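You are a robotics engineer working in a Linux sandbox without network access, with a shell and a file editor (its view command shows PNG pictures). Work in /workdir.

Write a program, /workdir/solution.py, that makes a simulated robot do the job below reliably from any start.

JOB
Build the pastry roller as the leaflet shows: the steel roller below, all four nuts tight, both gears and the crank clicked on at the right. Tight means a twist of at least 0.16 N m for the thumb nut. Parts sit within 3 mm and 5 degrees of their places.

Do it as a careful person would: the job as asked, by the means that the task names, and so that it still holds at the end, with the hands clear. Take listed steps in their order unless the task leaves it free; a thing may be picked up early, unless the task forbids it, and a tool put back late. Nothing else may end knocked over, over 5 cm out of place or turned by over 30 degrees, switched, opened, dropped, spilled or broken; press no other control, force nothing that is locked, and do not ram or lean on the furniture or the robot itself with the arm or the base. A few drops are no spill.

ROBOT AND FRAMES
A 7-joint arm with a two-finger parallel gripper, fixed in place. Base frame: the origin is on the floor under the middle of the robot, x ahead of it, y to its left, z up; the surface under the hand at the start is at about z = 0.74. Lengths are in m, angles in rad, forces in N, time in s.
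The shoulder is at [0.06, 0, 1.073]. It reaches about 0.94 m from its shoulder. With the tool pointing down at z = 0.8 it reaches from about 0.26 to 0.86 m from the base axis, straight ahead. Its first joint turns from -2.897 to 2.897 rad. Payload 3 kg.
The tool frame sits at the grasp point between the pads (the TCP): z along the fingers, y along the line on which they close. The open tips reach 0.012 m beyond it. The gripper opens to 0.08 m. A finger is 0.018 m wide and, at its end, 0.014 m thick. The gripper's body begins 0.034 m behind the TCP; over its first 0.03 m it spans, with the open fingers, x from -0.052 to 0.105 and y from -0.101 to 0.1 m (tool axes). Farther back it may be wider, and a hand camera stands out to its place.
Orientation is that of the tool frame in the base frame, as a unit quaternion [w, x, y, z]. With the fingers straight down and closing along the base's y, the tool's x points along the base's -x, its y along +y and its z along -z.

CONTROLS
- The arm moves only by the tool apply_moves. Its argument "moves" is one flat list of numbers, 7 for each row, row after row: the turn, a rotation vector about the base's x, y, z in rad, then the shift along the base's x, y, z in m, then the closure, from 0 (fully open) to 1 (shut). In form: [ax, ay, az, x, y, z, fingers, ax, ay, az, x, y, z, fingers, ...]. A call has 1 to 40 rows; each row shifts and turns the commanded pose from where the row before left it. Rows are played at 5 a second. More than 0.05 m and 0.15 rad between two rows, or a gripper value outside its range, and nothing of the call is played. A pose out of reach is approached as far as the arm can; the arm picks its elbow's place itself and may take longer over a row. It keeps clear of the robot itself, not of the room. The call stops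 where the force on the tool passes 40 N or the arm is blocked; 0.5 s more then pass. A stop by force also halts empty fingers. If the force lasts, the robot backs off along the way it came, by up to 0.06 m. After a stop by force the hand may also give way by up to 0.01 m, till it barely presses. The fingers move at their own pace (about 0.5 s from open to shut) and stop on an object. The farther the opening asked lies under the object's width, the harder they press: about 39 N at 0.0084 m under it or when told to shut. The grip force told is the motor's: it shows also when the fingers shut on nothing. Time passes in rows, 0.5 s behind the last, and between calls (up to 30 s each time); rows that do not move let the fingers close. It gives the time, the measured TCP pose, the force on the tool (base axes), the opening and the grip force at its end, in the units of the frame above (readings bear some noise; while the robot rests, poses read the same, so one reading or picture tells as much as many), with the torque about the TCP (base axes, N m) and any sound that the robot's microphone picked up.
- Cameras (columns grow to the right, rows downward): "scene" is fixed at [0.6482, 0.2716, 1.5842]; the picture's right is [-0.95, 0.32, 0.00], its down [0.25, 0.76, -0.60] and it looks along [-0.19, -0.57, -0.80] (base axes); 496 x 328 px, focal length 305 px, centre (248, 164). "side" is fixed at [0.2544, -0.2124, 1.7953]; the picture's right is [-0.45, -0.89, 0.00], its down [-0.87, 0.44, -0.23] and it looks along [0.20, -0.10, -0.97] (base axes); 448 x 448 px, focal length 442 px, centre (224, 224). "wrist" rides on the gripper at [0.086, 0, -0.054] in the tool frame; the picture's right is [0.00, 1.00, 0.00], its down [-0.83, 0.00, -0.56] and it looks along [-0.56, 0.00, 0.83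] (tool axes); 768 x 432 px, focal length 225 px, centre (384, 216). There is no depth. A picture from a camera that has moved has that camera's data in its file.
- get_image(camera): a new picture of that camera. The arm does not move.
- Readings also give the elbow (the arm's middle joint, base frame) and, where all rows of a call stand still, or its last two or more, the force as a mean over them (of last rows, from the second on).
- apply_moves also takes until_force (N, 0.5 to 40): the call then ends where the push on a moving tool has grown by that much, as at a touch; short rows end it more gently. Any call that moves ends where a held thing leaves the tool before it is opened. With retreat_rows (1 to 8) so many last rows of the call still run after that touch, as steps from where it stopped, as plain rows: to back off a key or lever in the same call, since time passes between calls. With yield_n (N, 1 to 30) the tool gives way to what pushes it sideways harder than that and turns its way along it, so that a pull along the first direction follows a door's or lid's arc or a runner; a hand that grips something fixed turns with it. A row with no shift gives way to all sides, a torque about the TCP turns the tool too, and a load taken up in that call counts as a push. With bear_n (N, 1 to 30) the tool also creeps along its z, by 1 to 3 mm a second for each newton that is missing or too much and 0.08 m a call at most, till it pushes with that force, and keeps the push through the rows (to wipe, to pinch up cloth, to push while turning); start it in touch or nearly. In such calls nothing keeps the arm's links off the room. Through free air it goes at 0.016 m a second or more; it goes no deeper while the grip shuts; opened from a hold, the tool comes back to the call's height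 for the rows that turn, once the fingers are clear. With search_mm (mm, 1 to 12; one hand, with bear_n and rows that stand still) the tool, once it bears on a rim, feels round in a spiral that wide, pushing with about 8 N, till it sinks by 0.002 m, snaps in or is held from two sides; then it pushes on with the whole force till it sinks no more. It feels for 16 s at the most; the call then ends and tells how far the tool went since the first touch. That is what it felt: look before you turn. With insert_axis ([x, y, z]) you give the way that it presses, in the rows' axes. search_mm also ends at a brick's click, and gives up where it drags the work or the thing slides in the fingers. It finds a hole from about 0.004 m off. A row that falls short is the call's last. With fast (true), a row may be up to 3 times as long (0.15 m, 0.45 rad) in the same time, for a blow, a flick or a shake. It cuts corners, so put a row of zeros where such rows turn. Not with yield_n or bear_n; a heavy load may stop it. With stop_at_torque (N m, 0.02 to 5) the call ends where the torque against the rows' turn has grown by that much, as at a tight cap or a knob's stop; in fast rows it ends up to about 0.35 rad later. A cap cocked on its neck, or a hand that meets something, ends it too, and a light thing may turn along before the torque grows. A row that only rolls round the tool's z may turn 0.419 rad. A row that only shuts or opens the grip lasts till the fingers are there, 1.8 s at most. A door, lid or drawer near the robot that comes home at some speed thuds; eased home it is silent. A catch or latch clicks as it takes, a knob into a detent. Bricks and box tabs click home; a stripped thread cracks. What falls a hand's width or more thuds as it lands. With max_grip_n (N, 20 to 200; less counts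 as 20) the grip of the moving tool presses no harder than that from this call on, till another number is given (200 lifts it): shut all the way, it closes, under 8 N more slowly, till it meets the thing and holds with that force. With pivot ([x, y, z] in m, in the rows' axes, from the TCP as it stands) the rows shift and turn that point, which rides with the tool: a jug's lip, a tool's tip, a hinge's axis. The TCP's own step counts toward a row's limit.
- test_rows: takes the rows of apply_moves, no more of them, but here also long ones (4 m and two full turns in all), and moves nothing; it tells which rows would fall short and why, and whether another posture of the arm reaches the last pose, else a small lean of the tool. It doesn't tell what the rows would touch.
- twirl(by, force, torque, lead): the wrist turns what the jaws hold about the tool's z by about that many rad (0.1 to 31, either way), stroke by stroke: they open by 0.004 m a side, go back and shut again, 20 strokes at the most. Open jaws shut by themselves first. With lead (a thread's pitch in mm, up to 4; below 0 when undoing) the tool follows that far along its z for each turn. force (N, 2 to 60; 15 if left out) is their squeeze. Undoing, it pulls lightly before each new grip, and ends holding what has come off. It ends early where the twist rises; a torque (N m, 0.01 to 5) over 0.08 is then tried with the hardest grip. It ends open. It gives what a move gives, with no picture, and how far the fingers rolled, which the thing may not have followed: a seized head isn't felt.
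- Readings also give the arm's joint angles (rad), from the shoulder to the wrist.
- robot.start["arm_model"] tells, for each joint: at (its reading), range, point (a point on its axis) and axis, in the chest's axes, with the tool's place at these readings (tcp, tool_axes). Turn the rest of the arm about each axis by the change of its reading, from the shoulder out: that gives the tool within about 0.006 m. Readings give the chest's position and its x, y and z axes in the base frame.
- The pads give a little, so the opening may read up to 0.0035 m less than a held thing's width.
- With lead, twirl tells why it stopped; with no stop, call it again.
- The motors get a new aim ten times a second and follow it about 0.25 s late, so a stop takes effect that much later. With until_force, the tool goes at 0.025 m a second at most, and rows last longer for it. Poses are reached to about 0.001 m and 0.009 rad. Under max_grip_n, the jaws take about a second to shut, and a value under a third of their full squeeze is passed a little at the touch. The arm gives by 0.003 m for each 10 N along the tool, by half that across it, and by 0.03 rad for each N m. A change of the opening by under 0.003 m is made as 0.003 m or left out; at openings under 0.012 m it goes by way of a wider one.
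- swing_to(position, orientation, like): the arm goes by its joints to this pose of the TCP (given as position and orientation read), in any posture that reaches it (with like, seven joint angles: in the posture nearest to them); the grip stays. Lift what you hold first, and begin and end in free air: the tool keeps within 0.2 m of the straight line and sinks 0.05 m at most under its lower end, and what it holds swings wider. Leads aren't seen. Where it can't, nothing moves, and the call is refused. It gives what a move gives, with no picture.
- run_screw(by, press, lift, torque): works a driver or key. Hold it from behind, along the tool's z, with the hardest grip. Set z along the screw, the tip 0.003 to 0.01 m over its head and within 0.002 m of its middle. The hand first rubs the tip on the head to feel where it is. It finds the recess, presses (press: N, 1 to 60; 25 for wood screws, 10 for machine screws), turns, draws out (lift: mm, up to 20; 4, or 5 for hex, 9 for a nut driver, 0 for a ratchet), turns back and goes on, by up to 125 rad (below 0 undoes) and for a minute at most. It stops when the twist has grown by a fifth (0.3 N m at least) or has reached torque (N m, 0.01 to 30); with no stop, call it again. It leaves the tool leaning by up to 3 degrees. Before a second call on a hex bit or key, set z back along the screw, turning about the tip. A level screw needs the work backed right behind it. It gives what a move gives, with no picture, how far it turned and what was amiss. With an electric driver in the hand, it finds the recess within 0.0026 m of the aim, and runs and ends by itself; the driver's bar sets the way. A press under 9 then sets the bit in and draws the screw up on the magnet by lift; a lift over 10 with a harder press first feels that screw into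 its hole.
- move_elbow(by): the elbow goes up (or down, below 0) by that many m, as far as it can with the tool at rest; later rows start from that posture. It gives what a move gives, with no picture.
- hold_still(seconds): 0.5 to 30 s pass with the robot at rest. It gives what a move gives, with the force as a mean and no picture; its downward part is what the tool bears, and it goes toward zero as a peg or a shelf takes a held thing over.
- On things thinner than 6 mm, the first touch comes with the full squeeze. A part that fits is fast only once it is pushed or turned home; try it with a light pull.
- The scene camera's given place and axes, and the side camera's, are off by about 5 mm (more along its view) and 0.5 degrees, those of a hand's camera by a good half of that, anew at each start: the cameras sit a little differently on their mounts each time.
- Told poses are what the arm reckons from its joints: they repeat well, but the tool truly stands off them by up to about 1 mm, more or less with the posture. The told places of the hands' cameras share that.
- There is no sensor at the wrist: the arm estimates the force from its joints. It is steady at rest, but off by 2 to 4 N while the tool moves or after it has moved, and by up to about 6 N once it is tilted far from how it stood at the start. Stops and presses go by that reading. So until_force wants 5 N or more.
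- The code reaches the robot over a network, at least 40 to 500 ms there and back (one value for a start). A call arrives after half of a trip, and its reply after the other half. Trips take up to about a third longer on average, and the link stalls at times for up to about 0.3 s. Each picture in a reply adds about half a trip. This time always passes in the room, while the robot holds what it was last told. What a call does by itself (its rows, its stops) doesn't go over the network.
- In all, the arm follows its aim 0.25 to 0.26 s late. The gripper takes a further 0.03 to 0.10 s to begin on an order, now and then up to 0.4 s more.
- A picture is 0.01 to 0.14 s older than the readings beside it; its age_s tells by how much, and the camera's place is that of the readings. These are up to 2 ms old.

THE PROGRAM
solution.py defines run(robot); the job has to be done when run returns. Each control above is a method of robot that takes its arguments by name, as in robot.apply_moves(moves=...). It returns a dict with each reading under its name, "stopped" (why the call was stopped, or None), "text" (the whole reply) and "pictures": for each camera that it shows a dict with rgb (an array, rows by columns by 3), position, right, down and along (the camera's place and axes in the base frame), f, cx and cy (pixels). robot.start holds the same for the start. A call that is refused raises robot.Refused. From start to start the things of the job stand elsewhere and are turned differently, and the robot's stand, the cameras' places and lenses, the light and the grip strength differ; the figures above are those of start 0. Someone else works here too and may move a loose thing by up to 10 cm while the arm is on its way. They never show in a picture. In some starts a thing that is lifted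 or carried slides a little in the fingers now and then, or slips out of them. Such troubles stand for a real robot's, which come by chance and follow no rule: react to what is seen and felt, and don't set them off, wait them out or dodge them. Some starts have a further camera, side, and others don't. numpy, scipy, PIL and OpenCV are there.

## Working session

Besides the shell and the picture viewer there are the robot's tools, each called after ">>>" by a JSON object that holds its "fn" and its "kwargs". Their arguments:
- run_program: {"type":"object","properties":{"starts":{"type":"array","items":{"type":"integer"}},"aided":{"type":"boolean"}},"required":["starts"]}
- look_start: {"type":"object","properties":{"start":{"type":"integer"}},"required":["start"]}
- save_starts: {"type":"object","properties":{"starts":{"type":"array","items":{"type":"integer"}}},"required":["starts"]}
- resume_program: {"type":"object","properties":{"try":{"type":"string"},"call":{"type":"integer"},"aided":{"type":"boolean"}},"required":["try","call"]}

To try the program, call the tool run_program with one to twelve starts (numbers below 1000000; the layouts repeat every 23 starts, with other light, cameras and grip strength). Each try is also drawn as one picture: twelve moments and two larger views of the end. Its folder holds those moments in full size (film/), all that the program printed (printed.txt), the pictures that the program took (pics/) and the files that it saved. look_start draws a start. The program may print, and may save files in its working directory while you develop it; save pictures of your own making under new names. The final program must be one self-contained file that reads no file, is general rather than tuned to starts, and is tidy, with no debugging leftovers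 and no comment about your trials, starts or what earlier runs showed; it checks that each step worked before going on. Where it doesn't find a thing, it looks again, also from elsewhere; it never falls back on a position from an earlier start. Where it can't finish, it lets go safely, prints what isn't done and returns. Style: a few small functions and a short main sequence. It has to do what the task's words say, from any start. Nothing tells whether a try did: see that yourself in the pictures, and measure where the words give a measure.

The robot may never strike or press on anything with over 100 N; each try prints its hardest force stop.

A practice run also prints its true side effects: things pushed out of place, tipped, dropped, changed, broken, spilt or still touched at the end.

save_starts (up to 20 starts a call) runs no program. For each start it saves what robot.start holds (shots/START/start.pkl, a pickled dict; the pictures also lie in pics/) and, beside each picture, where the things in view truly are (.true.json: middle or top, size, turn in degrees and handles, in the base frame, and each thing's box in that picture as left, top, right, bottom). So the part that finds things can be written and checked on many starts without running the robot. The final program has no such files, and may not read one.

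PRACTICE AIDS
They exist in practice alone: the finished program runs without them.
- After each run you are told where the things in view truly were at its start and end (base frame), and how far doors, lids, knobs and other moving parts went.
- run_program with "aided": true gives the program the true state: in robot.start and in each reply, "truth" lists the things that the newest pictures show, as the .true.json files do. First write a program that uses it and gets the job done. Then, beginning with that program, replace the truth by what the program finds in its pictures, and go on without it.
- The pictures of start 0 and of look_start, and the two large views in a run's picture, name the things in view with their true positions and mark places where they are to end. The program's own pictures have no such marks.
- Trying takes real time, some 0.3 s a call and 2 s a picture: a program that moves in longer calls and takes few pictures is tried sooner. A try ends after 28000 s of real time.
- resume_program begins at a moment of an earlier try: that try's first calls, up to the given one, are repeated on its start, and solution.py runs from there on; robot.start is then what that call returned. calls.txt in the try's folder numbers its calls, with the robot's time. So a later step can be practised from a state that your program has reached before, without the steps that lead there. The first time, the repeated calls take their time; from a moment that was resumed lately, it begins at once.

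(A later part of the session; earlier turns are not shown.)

```bash
cd /workdir; cat src/c_vision.py src/c_vision2.py
```

```text
# ---------------------------------------------------------------- seeing

MOUNT = at(86.2, 0, -55.5) @ turn(Y, -34.2) @ turn(Z, 90)
ON_TABLE = (0.2, 0.2, 20, 20, 20, 0.5)
ANYWHERE = (10, 10, 10, 10, 10, 10)
IN_HAND = (2, 8, 2, 6, 1, 5)
STEADY = (0.4, 0.7, 0.4, 0.7, 0.3, 0.5)
MOUNTING = (0.5, 0.5, 0.5, 4, 4, 4)

# A paint: the ranges of its hue in degrees, of its saturation, and of its brightness beside that of the table.
PAINTS = {'red': ((-20, 14), (0.3, 1), (0.3, 9)), 'brown': ((5, 33), (0.15, 0.85), (0.15, 1.1)),
          'wood': ((18, 44), (0.2, 0.85), (0.3, 9)), 'yellow': ((35, 62), (0.3, 1), (0.25, 9)),
          'teal': ((145, 195), (0.18, 1), (0.2, 9)), 'blue': ((200, 260), (0.15, 1), (0.15, 9)),
          'black': ((-30, 330), (0, 0.25), (0, 0.58)), 'white': ((-30, 330), (0, 0.2), (0.42, 9)),
          'steel': ((-30, 330), (0, 0.2), (0.35, 9)), 'cream': ((-30, 330), (0, 0.25), (0.6, 9))}


class Thing:
    """One part, where it is believed to be, the seat that it fills, and whether it is fast there."""

    def __init__(self, kind, frame):
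        self.kind, self.frame, self.seat, self.fast = kind, frame, None, False

    @property
    def skin(self):
        return carry(self.frame, self.kind.shape.skin)

    def gap(self, points):
        return self.kind.shape.gap(points, self.frame)

    @property
    def heart(self):
        return carry(self.frame, self.kind.shape.heart)

    def hides(self, points, eye, grow=-0.2 * MM):
        local = inverse(self.frame)
        return self.kind.shape.hides(carry(local, points), carry(local, eye), grow)


def fingers(width):
    half = width / 2 / MM
    return [box(x, (side * (half + inner), side * (half + outer)), z) for side in (1, -1)
            for x, inner, outer, z in ((18, 0, 14, (-8, 11.6)), (20, 2, 21, (-20, -8)), (22, 3, 28, (-35, -20)))]


class View:
    """A picture of the hand's camera. The lens is the camera's true pose in the frame of the told one."""

    def __init__(self, picture, width, lens):
        axes = np.array([picture['right'], picture['down'], picture['along']]).T
        self.told = pose(Rotation.from_matrix(axes).as_matrix(), picture['position'])
        self.tool, self.camera = self.told @ inverse(MOUNT), self.told @ lens
        self.focal, self.centre = picture['f'], np.array([picture['cx'], picture['cy']]) - 0.5
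        self.image = cv2.GaussianBlur(np.asarray(picture['rgb'], np.float32), (0, 0), 0.6)
        self.size = np.array(self.image.shape[1::-1])
        self.hand = None if width is None else Shape([box(42, 206, (-100, -35)), *fingers(width)])

    def edge_distance(self):
        """For each of eight directions, how far each pixel lies from an edge that runs about that way."""
        right, down = (cv2.Sobel(self.image, cv2.CV_32F, *order) for order in ((1, 0), (0, 1)))
        doubled = np.arctan2((2 * right * down).sum(2), (right ** 2 - down ** 2).sum(2))
        edges = cv2.Canny(self.image.astype(np.uint8), 20, 40, L2gradient=True) > 0
        masks = [edges & (np.cos(doubled - way * np.pi / 4) > 0.75) for way in range(8)]
        return np.array([cv2.distanceTransform(np.uint8(~mask), cv2.DIST_L2, 3) for mask in masks])

    def colours(self):
        """Hue, saturation and brightness, with the grey of the table taken as white."""
        samples = self.image[::4, ::4].reshape(-1, 3)
        greys = samples[(samples.min(1) > 0.85 * samples.max(1)) & (samples.min(1) > 90)]
        grey = np.percentile(greys, 60, axis=0) if len(greys) else 160
        colours = cv2.cvtColor(np.float32((self.image + 1) / grey), cv2.COLOR_RGB2HSV)
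        colours[..., 0] = (colours[..., 0] + 30) % 360 - 30
        return colours

    def painted(self, points, paint):
        """Which of the points show in a paint's colour."""
        (low, high), (columns, rows) = np.transpose(PAINTS[paint]), self.pixels(points)
        return ((self.colours[rows, columns] >= low) & (self.colours[rows, columns] <= high)).all(-1)

    def project(self, points):
        local = carry(inverse(self.camera), points)
        return local[..., :2] / np.maximum(local[..., 2:], 1e-3) * self.focal + self.centre

    def pixels(self, points):
        return np.moveaxis(np.clip(self.project(points) + 0.5, 0, self.size - 1).astype(int), -1, 0)

    def sees(self, points, others=()):
        """Which points lie in the picture, with neither the hand nor other things before them."""
        pixels = self.project(points)
        seen = ((pixels > 4) & (pixels < self.size - 5)).all(1)
        if self.hand:
            seen[seen] = ~self.hand.hides(carry(inverse(self.tool), points[seen]), MOUNT[:3, 3], 2.5 * MM)
        for other in others:
            seen[seen] = ~other.hides(points[seen], self.camera[:3, 3])
        return seen

    def outline(self, thing, others=()):
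        """The thing's visible edges, as points and directions in its own frame."""
        eye = carry(inverse(thing.frame), self.camera[:3, 3])
        edges = (thing.kind.close if np.linalg.norm(eye) < 0.115 else thing.kind.shape).outline(eye)
        return edges[self.sees(carry(thing.frame, edges[:, :3]), others)]

    def normals(self, frame, edges):
        pixels = self.project(carry(frame, edges[:, :3]))
        along = unit(self.project(carry(frame, edges[:, :3] + 1e-4 * edges[:, 3:])) - pixels)
        return pixels, along[:, ::-1] * (1, -1)

    def offsets(self, pixels, normals, reach):
        """How far along each normal the picture has an edge, and how far that edge can be trusted."""
        steps = np.arange(-reach - 1, reach + 1.01, 0.5)
        grid, along = pixels[:, None] + steps[:, None] * normals[:, None], normals[:, None, ::-1] * (1, -1)
        profile = sum(cv2.remap(self.image, (grid + side * along).astype(np.float32), None, cv2.INTER_CUBIC)
                      for side in (-1, 0, 1)) / 3
        slope = np.linalg.norm(profile[:, 2:] - profile[:, :-2], axis=2)
        peak = (slope[:, 1:-1] >= slope[:, :-2]) & (slope[:, 1:-1] > slope[:, 2:])
        merit = peak * np.sqrt(slope[:, 1:-1]) * np.exp(-(steps[2:-2] / reach) ** 2)
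        best = merit.argmax(1)
        before, here, after = (slope[np.arange(len(best)), best + i] for i in range(3))
        offsets = steps[best + 2] + 0.25 * (before - after) / np.minimum(before - 2 * here + after, -1e-6)
        return np.clip(offsets, -reach, reach), np.clip((here - 3) / 10, 0, 1) * (merit.max(1) > 0)

    def equations(self, frame, edges, reach):
        """How the edges move in the picture with a twist of the thing and of the lens, and how far they should."""
        pixels, normals = self.normals(frame, edges)
        points = carry(frame, edges[:, :3])
        local = carry(inverse(self.camera), points)
        slope = np.c_[normals, -(normals * local[:, :2]).sum(1) / local[:, 2]] * self.focal / local[:, 2:]
        outer = slope @ self.camera[:3, :3].T
        return np.c_[np.cross(points - frame[:3, 3], outer), outer, -np.cross(local, slope), -slope,
                     np.transpose(self.offsets(pixels, normals, reach))]


def fit(thing, views, slack, others=(), reaches=(8, 6, 4, 3, 2, 1.5, 1.5), axes=np.eye(3), lens_slack=(0,) * 6):
    """Moves the thing, and the lens if it has slack, till its edges lie on those in the pictures.

    A slack holds the likely errors: three turns in degrees and three shifts in mm, along the given axes.
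    Tells the share of the edges that were matched.
    """
    units = np.tile(np.repeat([np.radians(1), MM], 3), 2) * np.r_[slack, lens_slack]
    basis = np.eye(12)
    basis[:3, :3] = basis[3:6, 3:6] = axes
    basis, total, share = basis * units, np.zeros(12), 0.0
    for count, reach in enumerate(reaches):
        if count % 3 == 0:
            outlines = [(view, view.outline(thing, others)) for view in views]
        rows = [view.equations(thing.frame, edges, reach) for view, edges in outlines if len(edges)]
        if sum(map(len, rows)) < 12:
            return 0.0
        rows, step = np.vstack(rows), np.zeros(12)
        slopes, offsets, trust = rows[:, :12] @ basis, rows[:, 12], rows[:, 13]
        for _ in range(5):
            weights = trust / (1 + ((offsets - slopes @ step) / (0.25 * reach)) ** 2) / reach
            step = np.linalg.solve((slopes.T * weights) @ slopes + np.eye(12), (slopes.T * weights) @ offsets - total)
        total, change = total + step, basis @ step
        thing.frame, share = twisted(thing.frame, change[:6]), np.mean(trust * (np.abs(offsets - slopes @ step) < 0.8))
        for view in views:
            view.camera = view.camera @ twisted(np.eye(4), change[6:])
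    return share


# ---------------------------------------------------------------- finding things

DOUBTFUL, FAIR, SURE = 0.33, 0.48, 0.62


@functools.lru_cache(4000)
def rough_outline(shape, eye):
    edges = shape.outline(np.array(eye))
    return edges[::len(edges) // 60 + 1]


def disc(radius, spacing):
    ticks = np.arange(-(radius // spacing), radius // spacing + 1) * spacing
    spots = np.stack(np.meshgrid(ticks, ticks, [0]), -1).reshape(-1, 3)
    return spots[np.linalg.norm(spots, axis=1) <= radius]


def likeness(view, shape, frame, shifts, blur):
    """For each shift of a pose, how near the shape's edges come to edges of the picture that run the same way."""
    eye = carry(inverse(frame), view.camera[:3, 3])
    edges = rough_outline(shape, tuple(np.round(eye / 0.06) * 0.06 + MM))
    normals = view.normals(frame, edges)[1]
    ways = np.round(np.arctan2(normals[:, 1], normals[:, 0]) * 8 / np.pi).astype(int) % 8
    columns, rows = view.pixels(carry(frame, edges[:, :3]) + shifts[:, None])
    reach = max(1.5 * blur * view.focal / np.linalg.norm(eye), 2)
    return np.maximum(1 - view.edge_distance[ways, rows, columns] / reach, 0).sum(1) / max(len(edges), 1)


def scan(view, shape, frame, spots, headings, blur):
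    """The best poses from turning a shape about its heart and putting that over the spots, as (likeness, pose)."""
    middle, found = spots.mean(0), []
    centred = shift(-carry(frame, shape.heart) * (1, 1, 0)) @ frame
    for heading in headings:
        turned = shift(middle) @ turn(Z, heading) @ centred
        scores = likeness(view, shape, turned, spots - middle, blur)
        found += [(scores[i], shift(spots[i] - middle) @ turned) for i in np.argsort(-scores)[:3]]
    return found


def guesses(view, kind, rest, middle, radius, others):
    """Poses near a place, at its height, in which a resting part would look much like what the picture shows."""
    shape, rest = kind.shape, shift(middle * Z) @ rest
    blur = max(3 * MM, 0.07 * np.linalg.norm(shape.corners - shape.heart, axis=1).max())
    hearts = middle * (1, 1, 0) + disc(radius, 1.3 * blur) + carry(rest, shape.heart) * Z
    hearts = hearts[view.painted(hearts[:, None] + blur * np.array([X, -X, Y, -Y]), kind.paint).any(1)]
    spots = hearts[view.sees(hearts, others)] * (1, 1, 0)
    period = min([angle for angle in (15, 180) if kind.alike(turn(Z, angle) @ rest, rest)] + [360])
    cells = np.round(spots / 0.12) @ (1, 1000, 0)
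    rough = [guess for cell in np.unique(cells)
             for guess in scan(view, shape, rest, spots[cells == cell], range(0, period, 10), blur)]
    fine = []
    for _, frame in strongest(rough, shape, 4, 2 * blur):
        spots = carry(frame, shape.heart) * (1, 1, 0) + disc(1.5 * blur, 0.3 * blur)
        for way in range(0, period, 180):
            fine.append(max(scan(view, shape, frame, spots, way + np.arange(-6, 7, 2), 0.4 * blur), key=score))
    return fine


def score(entry):
    return entry[0]


def strongest(scored, shape, count, spacing):
    """The best of the scored poses, no two of them nearly the same."""
    kept, corners = [], []
    for entry in sorted(scored, key=score, reverse=True):
        here = carry(entry[1], np.array([shape.heart, shape.corners[0]]))
        if len(kept) < count and all(np.abs(here - there).max() > spacing for there in corners):
            kept.append(entry)
            corners.append(here)
    return kept


def paint_share(thing, views, others):
    """How much of what shows of the thing's main solid has its paint."""
    points = carry(thing.frame, thing.kind.shape.spots)
    inward = 0.1 * thing.heart + 0.9 * points
    marks = [view.painted(inward[view.sees(points, [thing, *others])], thing.kind.paint) for view in views]
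    return np.concatenate(marks + [[0]]).mean()


def best_views(views, thing, others, count):
    """The views that see a thing from nearest by and most from above."""
    corners = carry(thing.frame, thing.kind.shape.corners[::len(thing.kind.shape.solids)])
    seeing = [view for view in views if view.sees(0.7 * corners + 0.3 * thing.heart, others).sum() > 2]
    sights = [view.camera[:3, 3] - thing.heart for view in seeing]
    return [seeing[i] for i in np.argsort([sight @ sight / max(sight[2], MM) for sight in sights])[:count]]


def settle(thing, views, others, slack=ON_TABLE):
    """Fits a thing to the pictures that show it best; tells how well its edges and its paint agree with them."""
    views = best_views(views, thing, others, 3)
    share = fit(thing, views, slack, others, (10, 8, 6) * (slack is ANYWHERE) + (5, 4, 3, 2, 1.5, 1.5))
    return share * min(1, 1.5 * paint_share(thing, views, others))


def evidence(thing, views, others):
    """By how much the thing's edges that the pictures show outweigh those that they lack."""
    outlines = [(view, view.outline(thing, others)) for view in views]
    matches = [view.offsets(*view.normals(thing.frame, edges), 2) for view, edges in outlines if len(edges)]
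    return sum((trust * (np.abs(offsets) < 1.2) - 0.4).sum() for offsets, trust in matches)


def turn_about(thing, views, others, margin=6):
    """Turns a thing end for end where the pictures clearly show it so; tells whether it did."""
    heart = shift(thing.kind.shape.heart)
    turned = [Thing(thing.kind, thing.frame @ heart @ turn(axis, 180) @ inverse(heart))
              for axis in (X, Y, Z) if not thing.kind.alike(UPRIGHT, turn(axis, 180))]
    weight, best = max(((evidence(other, views, others), other) for other in turned), key=score, default=(0, None))
    clearly = weight > max(evidence(thing, views, others), 0) + margin * len(views)
    if clearly:
        thing.frame = best.frame
    return clearly


def rate(thing, views, others, slack=ON_TABLE):
    """Fits a thing that may or may not be there; gives the merit of the belief, which is low if little of it shows."""
    merit, handicap = settle(thing, views, others, slack), 0.04 * (slack is ANYWHERE) + 0.15 * thing.kind.crisp
    if merit < DOUBTFUL or not thing.kind.holds:
        return merit - handicap
    views = best_views(views, thing, others, 3)
    if turn_about(thing, views, others, 0.5):
        merit = settle(thing, views, others, slack)
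    shown = evidence(thing, views, others) / len(thing.kind.shape.outline(thing.frame[2, :3]))
    return min(merit - handicap, 0.3 + 0.45 * shown)


def candidates(kind, rests, places, views, others, askew=False):
    """Things of a kind that the views may show at the places (view, middle, radius), as (merit, thing), best first."""
    scored = [guess for view, middle, radius in places for rest in rests
              for guess in guesses(view, kind, rest, middle, radius, others)]
    trials = [(Thing(kind, frame), slack) for _, frame in strongest(scored, kind.shape, 10 + 2 * len(rests), 3 * MM)
              for slack in [ON_TABLE] + [ANYWHERE] * askew]
    return sorted([(rate(thing, views, others, slack), thing) for thing, slack in trials], key=score, reverse=True)


def refit(thing, view, slack, others, nudges, axes=np.eye(3)):
    """Fits a thing to one picture, from nudged poses too unless it matches well at once; tells how well."""
    best, start = 0.0, thing.frame
    for nudge in [np.zeros(6), *nudges]:
        trial = Thing(thing.kind, twisted(start, np.r_[axes @ np.radians(nudge[:3]), axes @ nudge[3:] * MM]))
        share = fit(trial, [view], slack, others, (12, 8, 6, 4, 3, 2, 1.5, 1.5), axes)
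        if share > best + 0.04:
            best, thing.frame = share, trial.frame
        if best > 0.75:
            break
    return best


def either_way(*steps):
    return [sign * np.array(step) for step in steps for sign in (1, -1)]
```

```bash
cd /workdir; cat src/d_arm.py src/e_room.py
```

```text
# ---------------------------------------------------------------- the arm

OPEN = 0.08
STRIDES = (0.9, 0.9, 0.9, 0.9, 0.5, 0.6, 1.4)


class Trouble(Exception):
    """A step did not go as planned."""


class Hopeless(Trouble):
    """A step cannot be done by trying it again."""


class Blocked(Trouble):
    """The arm cannot make a move, though nothing is in its way."""


class Kinematics:
    """Where the joints put the tool and the links, and which joint angles reach a pose."""

    def __init__(self, start):
        model = start['arm_model']
        chest = pose(np.array(start['chest axes']).T, start['chest position'])
        self.zero, self.limits = np.array(model['at']), np.array(model['range'])
        self.points = carry(chest, np.array(model['point']))
        self.axes = unit(np.array(model['axis']) @ chest[:3, :3].T)
        self.tool = chest @ pose(Rotation.from_matrix(np.array(model['tool_axes']).T).as_matrix(), model['tcp'])
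        self.shoulder = self.points[1]

    def forward(self, joints):
        """The tool's pose, and a point on each joint's axis with the axis."""
        spins = Rotation.from_rotvec(self.axes * (joints - self.zero)[:, None]).as_matrix()
        moved, points, axes = np.eye(4), [], []
        for spin, point, axis in zip(spins, self.points, self.axes):
            points.append(carry(moved, point))
            axes.append(moved[:3, :3] @ axis)
            moved = moved @ pose(spin, point - spin @ point)
        return moved @ self.tool, np.array(points), np.array(axes)

    def solve(self, goal, joints, elbow=None):
        """Joint angles near the given ones that reach the goal clear of their limits, or None."""
        low, high = self.limits[:, 0] + 0.12, self.limits[:, 1] - 0.12
        low[3] = 0.62
        for count in range(40):
            tool, points, axes = self.forward(joints)
            error = twist(tool, goal)
            if (count > 2 or elbow is None) and np.abs(error).max() < 5e-4:
                return joints
            jacobian = np.c_[axes, np.cross(axes, tool[:3, 3] - points)].T
            solver = jacobian.T @ np.linalg.inv(jacobian @ jacobian.T + 1e-4 * np.eye(6))
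            ease = (0.5 * (elbow - joints[2]) if count < 8 and elbow is not None else 0) * np.eye(7)[2]
            step = solver @ (error - jacobian @ ease) + ease
            joints = np.clip(joints + step * min(1, 0.6 / np.abs(step).max()), low, high)
        return None

    def within_reach(self, goals):
        """A quick test of poses by the distance of the wrist from the shoulder."""
        offset = goals[..., :3, 3] - 0.207 * goals[..., :3, 2] - self.shoulder
        along = (offset * goals[..., :3, 2]).sum(-1)
        return np.hypot(np.sqrt(np.abs((offset ** 2).sum(-1) - along ** 2)) - 0.088, along) < 0.717

    def posture(self, goal, elbow=0):
        """The joint angles for a pose with the elbow up, and swung aside by an angle, or None."""
        offset = goal[:3, 3] - 0.2 * goal[:3, 2] - self.shoulder
        if not self.within_reach(goal):
            return None
        joints = np.array([np.arctan2(offset[1], offset[0]) - 0.8 * elbow, 0.4, elbow, 1.8, 0, 1.0, 0])
        rolls = np.linspace(*self.limits[6], 9)[1:-1]
        seeds = sorted((np.r_[joints[:6], roll] for roll in rolls), key=lambda q: apart(self.forward(q)[0], goal)[1])
        return self.solve(goal, seeds[0], elbow)


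class Arm:
    """Moves the tool through poses, and keeps the newest readings."""

    def __init__(self, robot):
        self.robot, self.model, self.opening, self.snaps = robot, Kinematics(robot.start), OPEN, 0
        self.read(robot.start)
        self.aim = self.tool

    def read(self, reply):
        self.reply, self.width = reply, reply['width']
        self.tool = pose(Rotation.from_quat(np.roll(reply['orientation'], -1)).as_matrix(), reply['position'])
        self.joints = np.array(reply['joint angles'])
        self.snaps += any(word in str(reply.get('heard')) for word in ('snap', 'click'))
        return reply['stopped'] or ('the arm touched something' if 'leant on' in reply['text'] else None)

    def call(self, control, **arguments):
        try:
            return self.read(getattr(self.robot, control)(**arguments))
        except self.robot.Refused as refusal:
            raise Blocked(f'{control} was refused: {refusal}') from refusal

    def act(self, control, **arguments):
        """Runs a control after which the commanded pose is the one reached; tells why it stopped, or None."""
        stopped = self.call(control, **arguments)
        self.aim = self.tool
        return stopped

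    def move(self, *goals, pace=0.04, rest=0, **options):
        """Goes straight from goal to goal; tells why it was stopped, or None."""
        rows, closure = [], 1 - self.opening / OPEN
        for goal in goals:
            step = twist(self.aim, goal)
            count = int(max(np.linalg.norm(step[:3]) / 0.14, np.linalg.norm(step[3:]) / pace)) + 1
            rows += [[*(step / count), closure]] * count
            self.aim = goal
        rows += [[0] * 6 + [closure]] * rest
        for first in range(0, len(rows), 40):
            stopped = self.call('apply_moves', moves=np.ravel(rows[first:first + 40]).tolist(), **options)
            if stopped or 'bear_n' in options:
                self.aim = self.tool
                return stopped
        if apart(self.aim, self.tool)[0] > 12 * MM:
            self.aim = self.tool
            return 'fell short'
        return None

    def swing(self, end):
        """Goes to other joint angles in strides short enough to keep the way straight; tells why it was stopped."""
        for joints in np.linspace(self.joints, end, int(np.abs((end - self.joints) / STRIDES).max()) + 2)[1:]:
            goal = self.model.forward(joints)[0]
            try:
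                stopped = self.act('swing_to', position=goal[:3, 3].tolist(), like=joints.tolist(),
                                   orientation=np.roll(Rotation.from_matrix(goal[:3, :3]).as_quat(), 1).tolist())
            except Blocked:
                stopped = self.move(*(self.model.forward(step)[0] for step in np.linspace(self.joints, joints, 12)[1:]))
            if stopped:
                return stopped
        return None

    def steer(self, goal, **options):
        """Goes to a pose near by, allowing for how far the tool stood off its aim."""
        lag = self.aim[:3, 3] - self.tool[:3, 3]
        return self.move(shift(lag * (np.linalg.norm(lag) < 3.5 * MM)) @ goal, **options)

    def jaws(self, *openings):
        """Takes the fingers through the openings, one to a row."""
        openings = np.clip([*openings, openings[-1]], 0, OPEN)
        self.opening = openings[-1]
        if self.call('apply_moves', moves=np.c_[np.zeros((len(openings), 6)), 1 - openings / OPEN].ravel().tolist()):
            self.aim = self.tool


# ---------------------------------------------------------------- moving about the room

@functools.lru_cache
def hand(width_mm):
    return Shape([box(38, 204, (-82, -34.5)), box(64, 204, (-105, -82)), box((-52.5, -19), 31, (-82, -45)),
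                  box((76, 107.5), 30, (-82, -48)), box((19, 78), 14, (-96, -70)), rod(2, (-280, -105), 104),
                  box(60, 180, (-160, -105)), *fingers(width_mm * MM)])


FOREARM = Shape([rod(1, (-56, 130), 104), box(84, (15, 128), (-200, 0)), rod(2, (-400, -160), 120)])
SLANTS = [Z] + [Z + slant * turn(Z, heading)[:3, 0] for slant in (0.3, 0.9) for heading in range(0, 360, 45)]


class Room:
    """The arm among the things that are known, and the thing that it holds."""

    def __init__(self, robot):
        self.robot, self.arm = robot, Arm(robot)
        self.things, self.base, self.table, self.lens = [], None, 0.74, np.eye(4)
        self.held, self.in_hand, self.grip, self.origin = None, np.eye(4), 0.0, None
        self.built, self.ground = [], None
        self.lost, self.fresh, self.spurned, self.misses = [], [], [], []

    def look(self):
        view = View(self.robot.get_image(camera='wrist')['pictures']['wrist'], self.arm.width, self.lens)
        self.arm.tool = view.tool
        if self.held:
            self.held.frame = view.tool @ self.in_hand
        return view

    def others(self, *spared):
        return [thing for thing in self.things if thing not in spared and thing is not self.held]

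    def loose(self, *kinds):
        return [thing for thing in self.others() if thing.kind in (kinds or KIT) and not thing.seat]

    def seated(self, seat):
        return next((thing for thing in self.things if thing.seat is seat), None)

    def lacks(self, kind):
        return sum(entry.kind is kind for entry in self.things + self.built) < KIT[kind]

    def forget(self, thing):
        """Gives up the belief in a thing's place, and notes where to look for it first."""
        self.things.remove(thing)
        self.lost.append((thing.kind, thing.heart))

    def merge(self, thing):
        """Counts a part that is home as a piece of the base from now on."""
        self.things.remove(thing)
        self.built.append(thing.seat)
        self.base.kind = with_part(self.base.kind, thing.seat)

    def move_base(self, frame):
        change = frame @ np.linalg.inv(self.base.frame)
        for thing in self.things:
            if thing.seat or thing is self.base:
                thing.frame = change @ thing.frame

    def on_table(self, point):
        return np.r_[point[:2], self.table]

    def cloud(self, *spared):
        return np.asfortranarray(np.vstack([np.zeros((1, 3))] + [thing.skin for thing in self.others(*spared)]))

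    def clearance(self, tool, width, cloud, reach=0.03):
        """How far the hand stays from the points and from the table."""
        shape = hand(round(width / MM))
        return min(shape.gap(cloud, tool, reach), (shape.edges[:, :3] @ tool[2, :3]).min() + tool[2, 3] - self.table + MM)

    def link_clearance(self, joints, cloud):
        """How far the forearm stays from the points and from the table."""
        _, points, axes = self.arm.model.forward(joints)
        frame = pose(np.array([np.cross(axes[5], axes[4]), axes[5], axes[4]]).T, points[5])
        return min(FOREARM.gap(cloud, frame), carry(frame, FOREARM.edges[:, :3])[:, 2].min() - self.table)

    def posture(self, first, last, cloud):
        """Joint angles for one pose from which the arm gets on to another with its forearm clear, or None."""
        for elbow in (0, 0.5, -0.5):
            joints = self.arm.model.posture(first, elbow)
            onward = None if joints is None else self.arm.model.solve(last, joints)
            if onward is None:
                return None
            if min(self.link_clearance(joints, cloud), self.link_clearance(onward, cloud)) > 8 * MM:
                return joints
        return None

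    def path_clearance(self, joints, cloud):
        """How far the hand, the links and the held thing stay from everything."""
        tool = self.arm.model.forward(joints)[0]
        gaps = [self.clearance(tool, max(self.arm.width, self.arm.opening), cloud), self.link_clearance(joints, cloud)]
        if self.held:
            load = Thing(self.held.kind, tool @ self.in_hand)
            return np.array(gaps + [min(load.gap(cloud), load.skin[:, 2].min() - self.table)])
        return np.array(gaps)

    def climb(self, joints, height, cloud):
        """The joint angles at the top of a straight and clear way up to a height, or None."""
        tool, least = self.arm.model.forward(joints)[0], np.minimum(self.path_clearance(joints, cloud) - MM, 2 * MM)
        for slant in SLANTS:
            top = joints
            for rise in np.arange(0, height - tool[2, 3], 0.012) + 0.012:
                top = self.arm.model.solve(shift(rise * slant) @ tool, top)
                if top is None or (self.path_clearance(top, cloud) < least).any():
                    break
            else:
                return top
        return None

    def route(self, end, lowest, cloud):
        """The lowest way to a posture that keeps clear: the joint angles at both ends of its level part."""
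        for spare in (20 * MM, 8 * MM):
            for height in self.table + np.arange(lowest, 0.47, 0.036):
                tops = [self.climb(joints, height, cloud) for joints in (self.arm.joints, end)]
                if any(top is None for top in tops):
                    break
                path = np.linspace(*tops, int(np.abs(tops[1] - tops[0]).max() / 0.03) + 2)
                if all(self.path_clearance(joints, cloud).min() > spare for joints in path):
                    return tops
        raise Blocked('there is no free way')

    def slide(self, start, end, goal, cloud):
        """Goes straight to a pose, feeling its way where the room between the two postures is narrow."""
        narrow = min(self.path_clearance(joints, cloud).min() for joints in np.linspace(start, end, 9)) < 7 * MM
        self.expect_free(self.arm.move(goal, pace=0.01, until_force=18) if narrow else self.arm.move(goal))

    def travel(self, goal, onward=None, lowest=0.1):
        """Goes to a pose through free air, in a posture that suits the pose that comes after it."""
        arm, cloud = self.arm, self.cloud()
        end = self.posture(goal, goal if onward is None else onward, cloud)
        if end is None:
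            raise Blocked('a pose is out of reach')
        up, over = self.route(end, lowest, cloud)
        self.slide(arm.joints, up, arm.model.forward(up)[0], cloud)
        self.expect_free(arm.swing(over))
        self.slide(over, end, goal, cloud)

    def expect_held(self):
        """Notices when the held thing has left the fingers."""
        if self.held and (self.arm.width < 0.5 * self.grip or 'left the tool' in str(self.arm.reply['stopped'])):
            thing, self.held = self.held, None
            thing.frame = self.arm.tool @ self.in_hand
            self.forget(thing)
            raise Trouble(f'the {thing.kind.name} slipped out')

    def expect_free(self, stopped):
        self.expect_held()
        if stopped:
            raise (Blocked if "robot's body" in stopped else Trouble)(f'the arm was stopped: {stopped}')
```

```bash
cd /workdir; cat src/e_search.py src/f_plan.py
```

```text
# ---------------------------------------------------------------- searching

THREE_SIDES = ((-50, 75), (0, 70), (50, 75))


def look_at(room, point, swing=0, pitch=75, distance=0.3):
    """A picture of a point, from as steep and as near as the arm can get safely, or None."""
    offset, cloud = point - room.arm.model.shoulder, room.cloud()
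    for flatter, farther in sorted(itertools.product(range(0, 49, 8), (0, 0.04, 0.08, 0.14)),
                                   key=lambda pair: pair[0] + 300 * pair[1]):
        sight = turn(Z, np.degrees(np.arctan2(offset[1], offset[0])) + swing) @ turn(Y, pitch - flatter)
        tool = shift(point) @ sight @ pose(np.array([Y, Z, X]).T) @ shift(-(distance + farther) * Z) @ inverse(MOUNT)
        joints = room.posture(tool, tool, cloud) if tool[2, 3] > room.table + 0.15 else None
        if joints is not None and room.path_clearance(joints, cloud).min() > 25 * MM:
            try:
                room.travel(tool, lowest=0.15)
            except Blocked:
                continue
            return room.look()
    return None


def looks(room, point, angles, distance):
    views = [look_at(room, point, swing, pitch, distance) for swing, pitch in angles]
    return [view for view in views if view]


def ring_round(room, middle, radius):
    """Points on the table round a middle that are in reach and not behind the leaflet, in one sweep."""
    count, shoulder = int(radius * 20) + 1, room.on_table(room.arm.model.shoulder)
    outward = unit(middle - shoulder)
    points = [middle + radius * carry(turn(Z, 360 * (i + 0.5) / count), outward) for i in range(count)]
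    leaflets = [inverse(thing.frame) for thing in room.things if thing.kind is LEAFLET]
    return [point for point in points if 0.3 < np.linalg.norm(point - shoulder) < 0.98
            and all(carry(leaflet, point)[1] < 0.05 for leaflet in leaflets)]


def vacant(room, thing):
    """Whether a thing can be where it seems: in reach, on the table, in free room, and not at a spurned place."""
    others = [other for other in room.others(thing) if other.kind not in STANDS.values()]
    spurned = sum(np.linalg.norm(point - thing.heart) < 12 * MM for point in room.spurned)
    return (spurned < 2 and np.linalg.norm((thing.heart - room.arm.model.shoulder)[:2]) < 1.0
            and thing.heart[2] > room.table
            and all(np.linalg.norm(other.heart - thing.heart) > 12 * MM and other.gap(thing.skin) > -4 * MM
                    for other in others))


def recognise(room, kind, places, views):
    """The part that the pictures show at the places, in any posture, or None."""
    found = []
    for postures, least in ((kind.postures, SURE), (kind.leans, FAIR)):
        found += candidates(kind, postures, places, views, room.others(), askew=True)
        for merit, thing in sorted(found, key=score, reverse=True):
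            if merit > least and vacant(room, thing):
                note('spot', kind.name, round(merit, 2), thing.heart.round(2) * 100, thing.frame[2, :3], view=views[-1], things=[thing])
                thing.frame = shift(np.clip(room.table - thing.skin[:, 2].min(), 0, 3 * MM) * Z) @ thing.frame
                return thing
    return None


def adopt(room, kind, views, point, heights, radius):
    """Takes note of a part that the pictures show near a point, and a closer look confirms; tells whether they do."""
    thing = recognise(room, kind, [(view, room.on_table(point) + up * Z, radius) for view in views for up in heights], views)
    if thing and np.linalg.norm((thing.heart - point)[:2]) > 0.05:
        point, closer = thing.heart, looks(room, thing.heart, THREE_SIDES, 0.24)
        places = [(view, room.on_table(point) + up * Z, 0.04) for view in closer for up in heights]
        thing = recognise(room, kind, places, views + closer) if closer else thing
    if thing:
        room.things.append(thing)
        room.fresh.append(thing)
    return bool(thing)


def confirm(room, thing, views):
    """Whether the pictures show a known thing in its place, or cannot tell."""
    trial, others = Thing(thing.kind, thing.frame), room.others(thing)
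    if len(best_views(views, trial, others, 2)) < 2:
        return True
    shown = rate(trial, views, others) > FAIR - 0.1
    if shown and apart(thing.frame, trial.frame)[0] > 2 * MM:
        thing.frame = trial.frame
    return shown


def examine(room, kind, point, heights, radius):
    """Looks at a place from three sides for a missing part, and for changes round it; tells whether it was found."""
    views = looks(room, point, THREE_SIDES, 0.22 + radius / 2)
    doubted = [thing for thing in room.loose()
               if np.linalg.norm((thing.heart - point)[:2]) < radius + 0.04 and not confirm(room, thing, views)]
    room.things = [thing for thing in room.things if thing not in doubted]
    found = adopt(room, kind, views, point, heights, radius)
    for thing in doubted:
        note('doubted', thing.kind.name)
        if vacant(room, thing) and confirm(room, thing, views):
            room.things.append(thing)
        elif not adopt(room, thing.kind, views, thing.heart, [0], 0.12):
            room.lost.append((thing.kind, thing.heart))
    return found


def identify(room, kinds, places, thorough):
    """Takes note of the missing things that the pictures show; if thorough, also examines doubtful ones."""
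    views, examined = [place[0] for place in places], []
    found = [entry for kind in kinds if room.lacks(kind)
             for entry in candidates(kind, kind.postures if thorough else kind.rests, places, views, room.others(), thorough)]
    for merit, thing in sorted(found, key=score, reverse=True):
        if merit > DOUBTFUL - 0.05 and room.lacks(thing.kind) and vacant(room, thing):
            tried = [point for kind, point in examined if kind is thing.kind]
            if merit > SURE and not thorough:
                room.things.append(thing)
            elif thorough and len(tried) < 4 and all(np.linalg.norm(thing.heart - point) > 0.04 for point in tried):
                examined.append((thing.kind, thing.heart))
                examine(room, thing.kind, thing.heart, [0], 0.05)


def search(room, kinds, radii, swing=0, places=()):
    """Looks for missing things in widening rings round the base, till it has them all."""
    places = list(places)
    for radius in radii:
        points = ring_round(room, room.on_table(room.base.heart), radius)
        views = [look_at(room, point, swing, distance=0.3 + 0.1 * radius) for point in points]
        places += [(view, point, 0.22) for view, point in zip(views, points) if view]
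        identify(room, kinds, places, thorough=False)
        if not any(map(room.lacks, kinds)):
            return
    identify(room, [kind for kind in kinds if kind.holds], places, thorough=True)
    identify(room, kinds, places, thorough=False)


def find_near(room, kind, point):
    """Looks for a part round the place where it was lost: on the table, on the base, and a little farther off."""
    over_base = int(np.linalg.norm((point - room.base.heart)[:2]) < 0.22)
    tries = [(room.on_table(point) + 0.05 * over_base * Z, [0, 0.012], 0.16)]
    tries += [(room.base.heart + 0.1 * Z, np.arange(0.05, 0.18, 0.018), 0.13)] * over_base
    tries += [(spot, [0], 0.13) for spot in ring_round(room, room.on_table(point), 0.17)]
    any(examine(room, kind, *arguments) for arguments in tries)


def find(room, kind):
    """Finds a part of a kind: all over the table, then from other sides."""
    for swing in (0, 60, -60):
        search(room, [kind], (0.14, 0.33, 0.55), swing)
        if room.loose(kind):
            return
    raise Hopeless(f'the {kind.name} is not to be seen')


def spot_base(room, fixed):
    """A first idea of the base, from the fixed cameras or else from a sweep of the hand's."""
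    shoulder = room.on_table(room.arm.model.shoulder)
    points = [shoulder + carry(turn(Z, angle), 0.55 * X) for angle in (0, 40, 80, 120, -40, -80, -120)]
    sweep = ((look_at(room, point, pitch=60, distance=0.48), point, 0.4) for point in points)
    for view, middle, radius in itertools.chain([(view, shoulder, 0.9) for view in fixed], sweep):
        found = view and candidates(BASE, BASE.rests, [(view, middle, radius)], [view], [])
        if found and found[0][0] > FAIR:
            yield found[0][1]


def calibrate(room, guess):
    """Finds the base and the true mounting of the hand's camera together; gives the pictures, if they agree."""
    room.things, room.lens = [guess], np.eye(4)
    views = looks(room, guess.heart + 0.05 * Z, ((-70, 60), (-30, 80), (0, 56), (30, 80), (70, 60)), 0.29)
    for _, base in candidates(BASE, BASE.rests, [(view, room.on_table(guess.heart), 0.13) for view in views[1:3]],
                              views, [])[:1]:
        if len(views) > 2 and fit(base, views, (0.1, 0.1, 10, 10, 10, 0.3), lens_slack=MOUNTING) > FAIR:
            room.things, room.base, room.lens = [base], base, inverse(views[0].told) @ views[0].camera
            return views
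    return []


def find_leaflet(room, fixed):
    """The leaflet stands near the base and is in the way of the hand."""
    middle = room.on_table(room.base.heart)
    for view in fixed:
        fit(room.base, [view], (0,) * 6, lens_slack=(0.5, 0.5, 0.5, 5, 5, 8))
    views = fixed[:1] + looks(room, middle + 0.2 * Z, ((-30, 35), (30, 35)), 0.3)
    found = candidates(LEAFLET, LEAFLET.rests, [(view, middle, 0.45) for view in views], views, [room.base])
    room.things += [thing for merit, thing in found[:1] if merit > DOUBTFUL]


def survey(room):
    """Finds the base, the leaflet and the parts of the kit."""
    pictures = room.robot.start['pictures']
    fixed = [View(pictures[name], None, np.eye(4)) for name in ('scene', 'side') if name in pictures]
    room.arm.move(shift(max(room.table + 0.36 - room.arm.aim[2, 3], 0) * Z) @ room.arm.aim)
    views = next(filter(None, (calibrate(room, guess) for guess in spot_base(room, fixed))), None)
    if not views:
        raise Trouble('the base is not to be seen')
    find_leaflet(room, fixed)
    middle = room.on_table(room.base.heart)
    search(room, list(KIT), (0.33, 0.55), places=[(view, middle, 0.26) for view in views])
    room.ground = cv2.convexHull(np.float32([point[:2] for point in room.cloud()[1:] if point[2] < room.table + 0.03]))
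    for thing in room.loose(*STANDS, FEED):
        level = np.array([unit(thing.frame[:3, 0] * (1, 1, 0)), unit(np.cross(Z, thing.frame[:3, 0])), Z]).T
        stand = STANDS.get(thing.kind, HOLDER)
        raised = thing.skin[:, 2].min() > room.table + 4 * MM
        if raised and (stand is not HOLDER or room.lacks(HOLDER)):
            room.things.append(Thing(stand, pose(level, room.on_table(thing.frame[:3, 3]))))


# ---------------------------------------------------------------- choosing a hold

PLAY, MARGIN, ROOMY, HOVER = 10 * MM, 2 * MM, 8 * MM, 28 * MM
Goal = collections.namedtuple('Goal', 'frames way lead slide margin seat', defaults=(-Z, 40 * MM, 9.1 * MM, MARGIN, None))
Stance = collections.namedtuple('Stance', 'cost tool opening short', defaults=(None, None, 0))
Plan = collections.namedtuple('Plan', 'cost thing goal hold pick place', defaults=(None,) * 5)

# The hand may meet a light part askew, since the pads square it up as they shut: turn, cost, wider opening.
SQUARE = [(np.eye(4), 0, 0)]
SKEWS = SQUARE + [(at(z=-0.3 * abs(bank)) @ turn(X, bank) @ turn(Z, yaw), 1 + (abs(bank) + abs(yaw)) / 20,
                   (0.1 * abs(bank) + 0.4 * abs(yaw)) * MM)
                  for bank in (0, -10, 10, -18, 18) for yaw in (0, -20, 20, -35, 35) if bank or yaw]

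# Tool poses in which the lowest edge of the shut fingers is at the origin.
TIPS = [turn(Z, heading) @ turn(Y, 180 + lean) @ at(x=9 * np.sign(lean), z=-11.6)
        for lean in (0, 12, -12, 25, -25, 35, 45) for heading in range(0, 360, 15)]


def goal_at(room, seat):
    frames = room.base.frame @ seat.frame @ max(seat.kind.twins, seat.kind.fits, key=len)
    return Goal(frames, room.base.frame[:3, :3] @ seat.way, seat.entry + HOVER, seat.slide, seat=seat)


def possible(room, tools):
    """Which tool poses come from above, stay over the table and lie within reach."""
    lowest = (tools[..., 2, :3] @ hand(26).corners.T).min(-1) + tools[..., 2, 3]
    return (tools[..., 2, 2] < -0.24) & (lowest > room.table - ROOMY) & room.arm.model.within_reach(tools)


def stances(room, frames, hold, skews=SQUARE):
    """The ways to put the hand on a part in any of some poses, the most upright first."""
    turns, costs, wider = (np.array(column) for column in zip(*skews))
    tools = (frames @ hold.frame)[:, None] @ turns
    lean, bank = np.degrees(np.arccos(np.clip(-tools[..., 2, 2], -1, 1))), np.degrees(np.abs(tools[..., 2, 1]))
    costs = costs + lean / 45 + bank / 15
    found = [Stance(costs[i, j], tools[i, j], min(hold.width + PLAY + wider[j], OPEN))
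             for i, j in np.argwhere(possible(room, tools))]
    return sorted(found, key=score)


def pick_stances(room, thing, hold):
    found = stances(room, thing.frame @ thing.kind.twins, hold, SKEWS if thing.kind.light else SQUARE)
    tried = [sum(np.allclose(stance.tool, miss, atol=0.02) for miss in room.misses) for stance in found]
    return sorted([stance._replace(cost=stance.cost + 2 * count) for stance, count in zip(found, tried)], key=score)


def strain(room, poses, opening, cloud, margin=MARGIN):
    """How hard it is to take the open hand through the poses, or infinity."""
    gap = 1.0
    for tool in poses:
        gap = min(gap, room.clearance(tool, opening, cloud, ROOMY))
        if gap < margin:
            return np.inf
    model, joints = room.arm.model, room.posture(poses[-1], poses[0], cloud)
    if joints is None:
        return np.inf
    spare = np.minimum(joints - model.limits[:, 0], model.limits[:, 1] - joints)
    cramp = np.maximum(np.array([0.3, 0.3, 0.3, 0.9, 0.3, 0.3, 0.6]) - spare, 0).sum()
    return 0.5 * max(0, 1 - gap / ROOMY) + 2 * cramp + 0.03 * abs(joints[6] - model.limits[6].mean())


def judge_pick(room, stance, everything, rest):
    """Adds the cost of going in and lifting; each failed try asks for more room from the other things."""
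    poses, lifts = [stance.tool @ at(z=-back) for back in (0, 15, 30, 50)], [at(z=up) @ stance.tool for up in (20, 45)]
    cost = strain(room, poses, stance.opening, everything)
    if cost < np.inf:
        gap = min(hand(round(stance.opening / MM)).gap(rest, tool, ROOMY) for tool in poses + lifts)
        cost += np.inf if gap < MARGIN * min(1 + len(room.misses), 3) else 1 - gap / ROOMY
    return stance._replace(cost=stance.cost + cost)


def judge_place(room, stance, goal, rest):
    """Finds how far along the way in the hand can bring the part."""
    for short in np.linspace(0, goal.slide, int(goal.slide / (3 * MM)) + 1):
        if room.clearance(shift(-short * goal.way) @ stance.tool, stance.opening, rest, ROOMY) >= goal.margin:
            poses = [shift(-back * goal.way) @ stance.tool for back in np.linspace(short, goal.lead, 8)]
            loss = short / 0.06 + 2.5 * (short > 0 and goal.seat.kind in CLICKING) if goal.seat else short / 0.003
            cost = strain(room, poses, stance.opening, rest, goal.margin) + loss
            return stance._replace(cost=stance.cost + cost, short=short)
    return Stance(np.inf)


def best_stance(options, judge, limit=np.inf):
    best = Stance(np.inf)
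    for stance in options:
        if stance.cost < min(best.cost, limit):
            best = min(best, judge(stance), key=score)
    return best


def best_pick(room, thing, hold, everything, rest, limit=np.inf):
    return best_stance(pick_stances(room, thing, hold), lambda stance: judge_pick(room, stance, everything, rest), limit)


def best_place(room, hold, goal, rest):
    return best_stance(stances(room, goal.frames, hold), lambda stance: judge_place(room, stance, goal, rest))


def plan_hold(room, thing, goal, holds=None):
    """The best hold that serves both where the thing lies and at the goal, or None."""
    kind, everything, rest = thing.kind, room.cloud(), room.cloud(thing)
    options = []
    for hold in holds or kind.holds:
        places = stances(room, goal.frames, hold)
        picks = places and pick_stances(room, thing, hold)
        if picks:
            options.append((hold.cost + picks[0].cost + places[0].cost, hold))
    best = Plan(np.inf)
    for bound, hold in sorted(options, key=score):
        if bound < best.cost - 0.3:
            place = best_place(room, hold, goal, rest)
            cost = hold.cost + place.cost
            if cost < best.cost:
                pick = best_pick(room, thing, hold, everything, rest, best.cost - cost)
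                best = min(best, Plan(cost + pick.cost, thing, goal, hold, pick, place), key=score)
    return best if best.hold else None


def graspable(room, thing, *ignored, holds=None):
    """Whether the hand can take one of the holds on a thing where it lies."""
    rest = room.cloud(thing, *ignored)
    everything = np.asfortranarray(np.vstack([rest, thing.skin]))
    return any(judge_pick(room, stance, everything, rest).cost < np.inf
               for hold in holds or thing.kind.holds for stance in pick_stances(room, thing, hold))


def inside(room, point):
    """How far a point lies within the outline of the kit as it came, so surely on the table."""
    return cv2.pointPolygonTest(room.ground, tuple(point[:2]), True)


def free_spots(room, thing):
    """Bare places among the parts of the kit, the roomiest and handiest first."""
    spots = np.array([spot for spot in room.on_table(room.base.heart) + disc(0.55, 0.03) if inside(room, spot) > 0.04])
    roomy = np.minimum(cdist(spots[:, :2], room.cloud(thing)[::2, :2]).min(1), 0.14)
    merit = roomy - 0.3 * np.maximum(np.abs(np.linalg.norm(spots[:, :2], axis=1) - 0.58) - 0.08, 0)
    chosen = []
    for spot in spots[np.argsort(-merit)]:
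        if len(chosen) < 3 and all(np.linalg.norm(spot - other) > 0.07 for other in chosen):
            chosen.append(spot)
    return chosen


def resting_places(room, thing, lies=None):
    """Poses in which a thing can be put down for the time being: a free stand first, then the bare table."""
    kind, rest = thing.kind, room.cloud(thing)
    stands = [stand.frame @ kind.rests[0] for stand in room.things if stand.kind is STANDS.get(kind) is RACK]
    bare = [shift(spot) @ turn(Z, heading) @ lie
            for spot in free_spots(room, thing) for lie in lies or kind.lies for heading in range(0, 360, 30)]
    return ([frame for frame in stands if Thing(kind, frame).gap(rest) > MM and apart(frame, thing.frame)[0] > 0.03]
            + [frame for frame in bare if Thing(kind, frame).gap(rest) > 10 * MM])


def plan_detour(room, thing, goal):
    """The first move of the shortest way to the goal over resting places, or None."""
    kind, rest = thing.kind, room.cloud(thing)
    stops = [Thing(kind, frame) for frame in resting_places(room, thing)]
    for _ in range(4 * graspable(room, thing, holds=kind.holds + kind.spares)):
        wanted = [hold for hold in kind.holds
                  if any(judge_place(room, stance, goal, rest).cost < np.inf for stance in stances(room, goal.frames, hold))]
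        onward = [stop for stop in stops if wanted and graspable(room, stop, thing, holds=wanted)]
        if not onward:
            return None
        goal, stops = Goal(np.vstack([stop.frame @ kind.twins for stop in onward])), [s for s in stops if s not in onward]
        plan = plan_hold(room, thing, goal) or plan_hold(room, thing, goal, kind.spares)
        if plan:
            return plan
    return None


def plan_toppling(room, thing):
    """A move that takes a leaning thing to the bare table as it is, to tip over there, or None."""
    kind = thing.kind
    leaning = ((thing.frame @ kind.twins)[:, 2, :3] @ np.array(kind.lies)[:, 2, :3].T).max() < 0.99
    frames = leaning and resting_places(room, thing, [kind.shape.lying(pose(thing.frame[:3, :3]))])
    return frames and plan_hold(room, thing, Goal(np.vstack([frame @ kind.twins for frame in frames])), kind.holds + kind.spares)


def plan_aside(room, thing):
    """A move that takes a thing out of the way, lying as it does if that can be, or None."""
    frames = sorted(resting_places(room, thing), key=lambda frame: round(abs(frame[2, 3] - thing.frame[2, 3]), 2))
    return next(filter(None, (plan_hold(room, thing, Goal(frame @ thing.kind.twins)) for frame in frames[:24])), None)


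def pusher(room, thing, steps, everything, rest):
    """A pose of the shut hand, low behind a thing, from which it can push it through some shifts, or None."""
    skin, way = thing.skin, unit(steps[-1][:3, 3])
    middle = np.r_[skin.mean(0)[:2], skin[:, 2].min() + 4 * MM]
    rear = ((skin - middle) @ way)[np.abs((skin - middle) @ np.cross(Z, way)) < 14 * MM].min(initial=0)
    for tip, behind in itertools.product(TIPS, (8 * MM, 18 * MM)):
        tool = shift(middle + (rear - behind) * way) @ tip
        if (strain(room, [tool, at(z=25) @ tool, at(z=50) @ tool], 0, everything) < np.inf
                and strain(room, [step @ tool for step in steps], 0, rest) < np.inf):
            return tool
    return None


def plan_shove(room, thing):
    """A short push that slides a thing to a place where it can be gripped, or None."""
    everything, rest = room.cloud(), room.cloud(thing)
    tall, least = rest[rest[:, 2] > room.table + 0.05], min(thing.gap(rest), 0) - MM
    slides = [length * turn(Z, heading)[:3, 0] for length in (0.05, 0.09, 0.14, 0.2, 0.26) for heading in range(0, 360, 15)]
    for slide in sorted(slides, key=lambda slide: 1.2 * np.linalg.norm(slide) - cdist([thing.heart + slide], tall).min()):
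        steps = [shift(step) for step in np.linspace(0 * slide, slide, int(np.linalg.norm(slide) / 0.012) + 2)]
        ghosts = [Thing(thing.kind, step @ thing.frame) for step in steps]
        if (inside(room, ghosts[-1].heart) > -0.02 and all(ghost.gap(rest) > least for ghost in ghosts)
                and graspable(room, ghosts[-1], thing)):
            tool = pusher(room, thing, steps, everything, rest)
            if tool is not None:
                return Plan(0, thing, pick=Stance(0, tool), place=Stance(0, steps[-1] @ tool))
    return None


def plan_foresight(room, seat):
    """A move for a loose part that could no longer be gripped once the seat is filled, or None."""
    ghost = Thing(seat.kind, room.base.frame @ seat.frame)
    near = [thing for thing in room.loose() if thing.kind not in (seat.kind, HOLDER)
            and cdist(thing.skin[::3], ghost.skin[::3]).min() < 0.13]
    room.things.append(ghost)
    doomed = [thing for thing in near if not graspable(room, thing) and graspable(room, thing, ghost)]
    room.things.remove(ghost)
    return next(filter(None, (plan_aside(room, thing) for thing in doomed)), None)


def plan_clearing(room, thing):
    """A move for the nearest loose part that keeps the hand from a thing, or None."""
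    near = sorted([(cdist(other.skin[::3], thing.skin[::3]).min(), other) for other in room.loose()
                   if other is not thing and other.kind.holds], key=score)
    near = [other for distance, other in near if distance < 0.12]
    for holds in (thing.kind.holds, thing.kind.spares):
        if not graspable(room, thing, holds=holds) and graspable(room, thing, *near, holds=holds):
            culprits = [other for other in near if graspable(room, thing, other, holds=holds)] or near
            return next(filter(None, (plan_aside(room, other) for other in culprits)), None)
    return None


def plan_step(room, seat):
    """The next move towards filling a seat: the part to its place if that can be, else a preparation."""
    goal, things = goal_at(room, seat), room.loose(seat.kind)
    plan = plan_foresight(room, seat) or min(filter(None, (plan_hold(room, thing, goal) for thing in things)),
                                             key=score, default=None)
    fallbacks = itertools.chain((plan_detour(room, thing, goal) for thing in things),
                                (way(room, thing) for way in (plan_toppling, plan_clearing, plan_shove) for thing in things))
    return plan or next(filter(None, fallbacks), None)
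```

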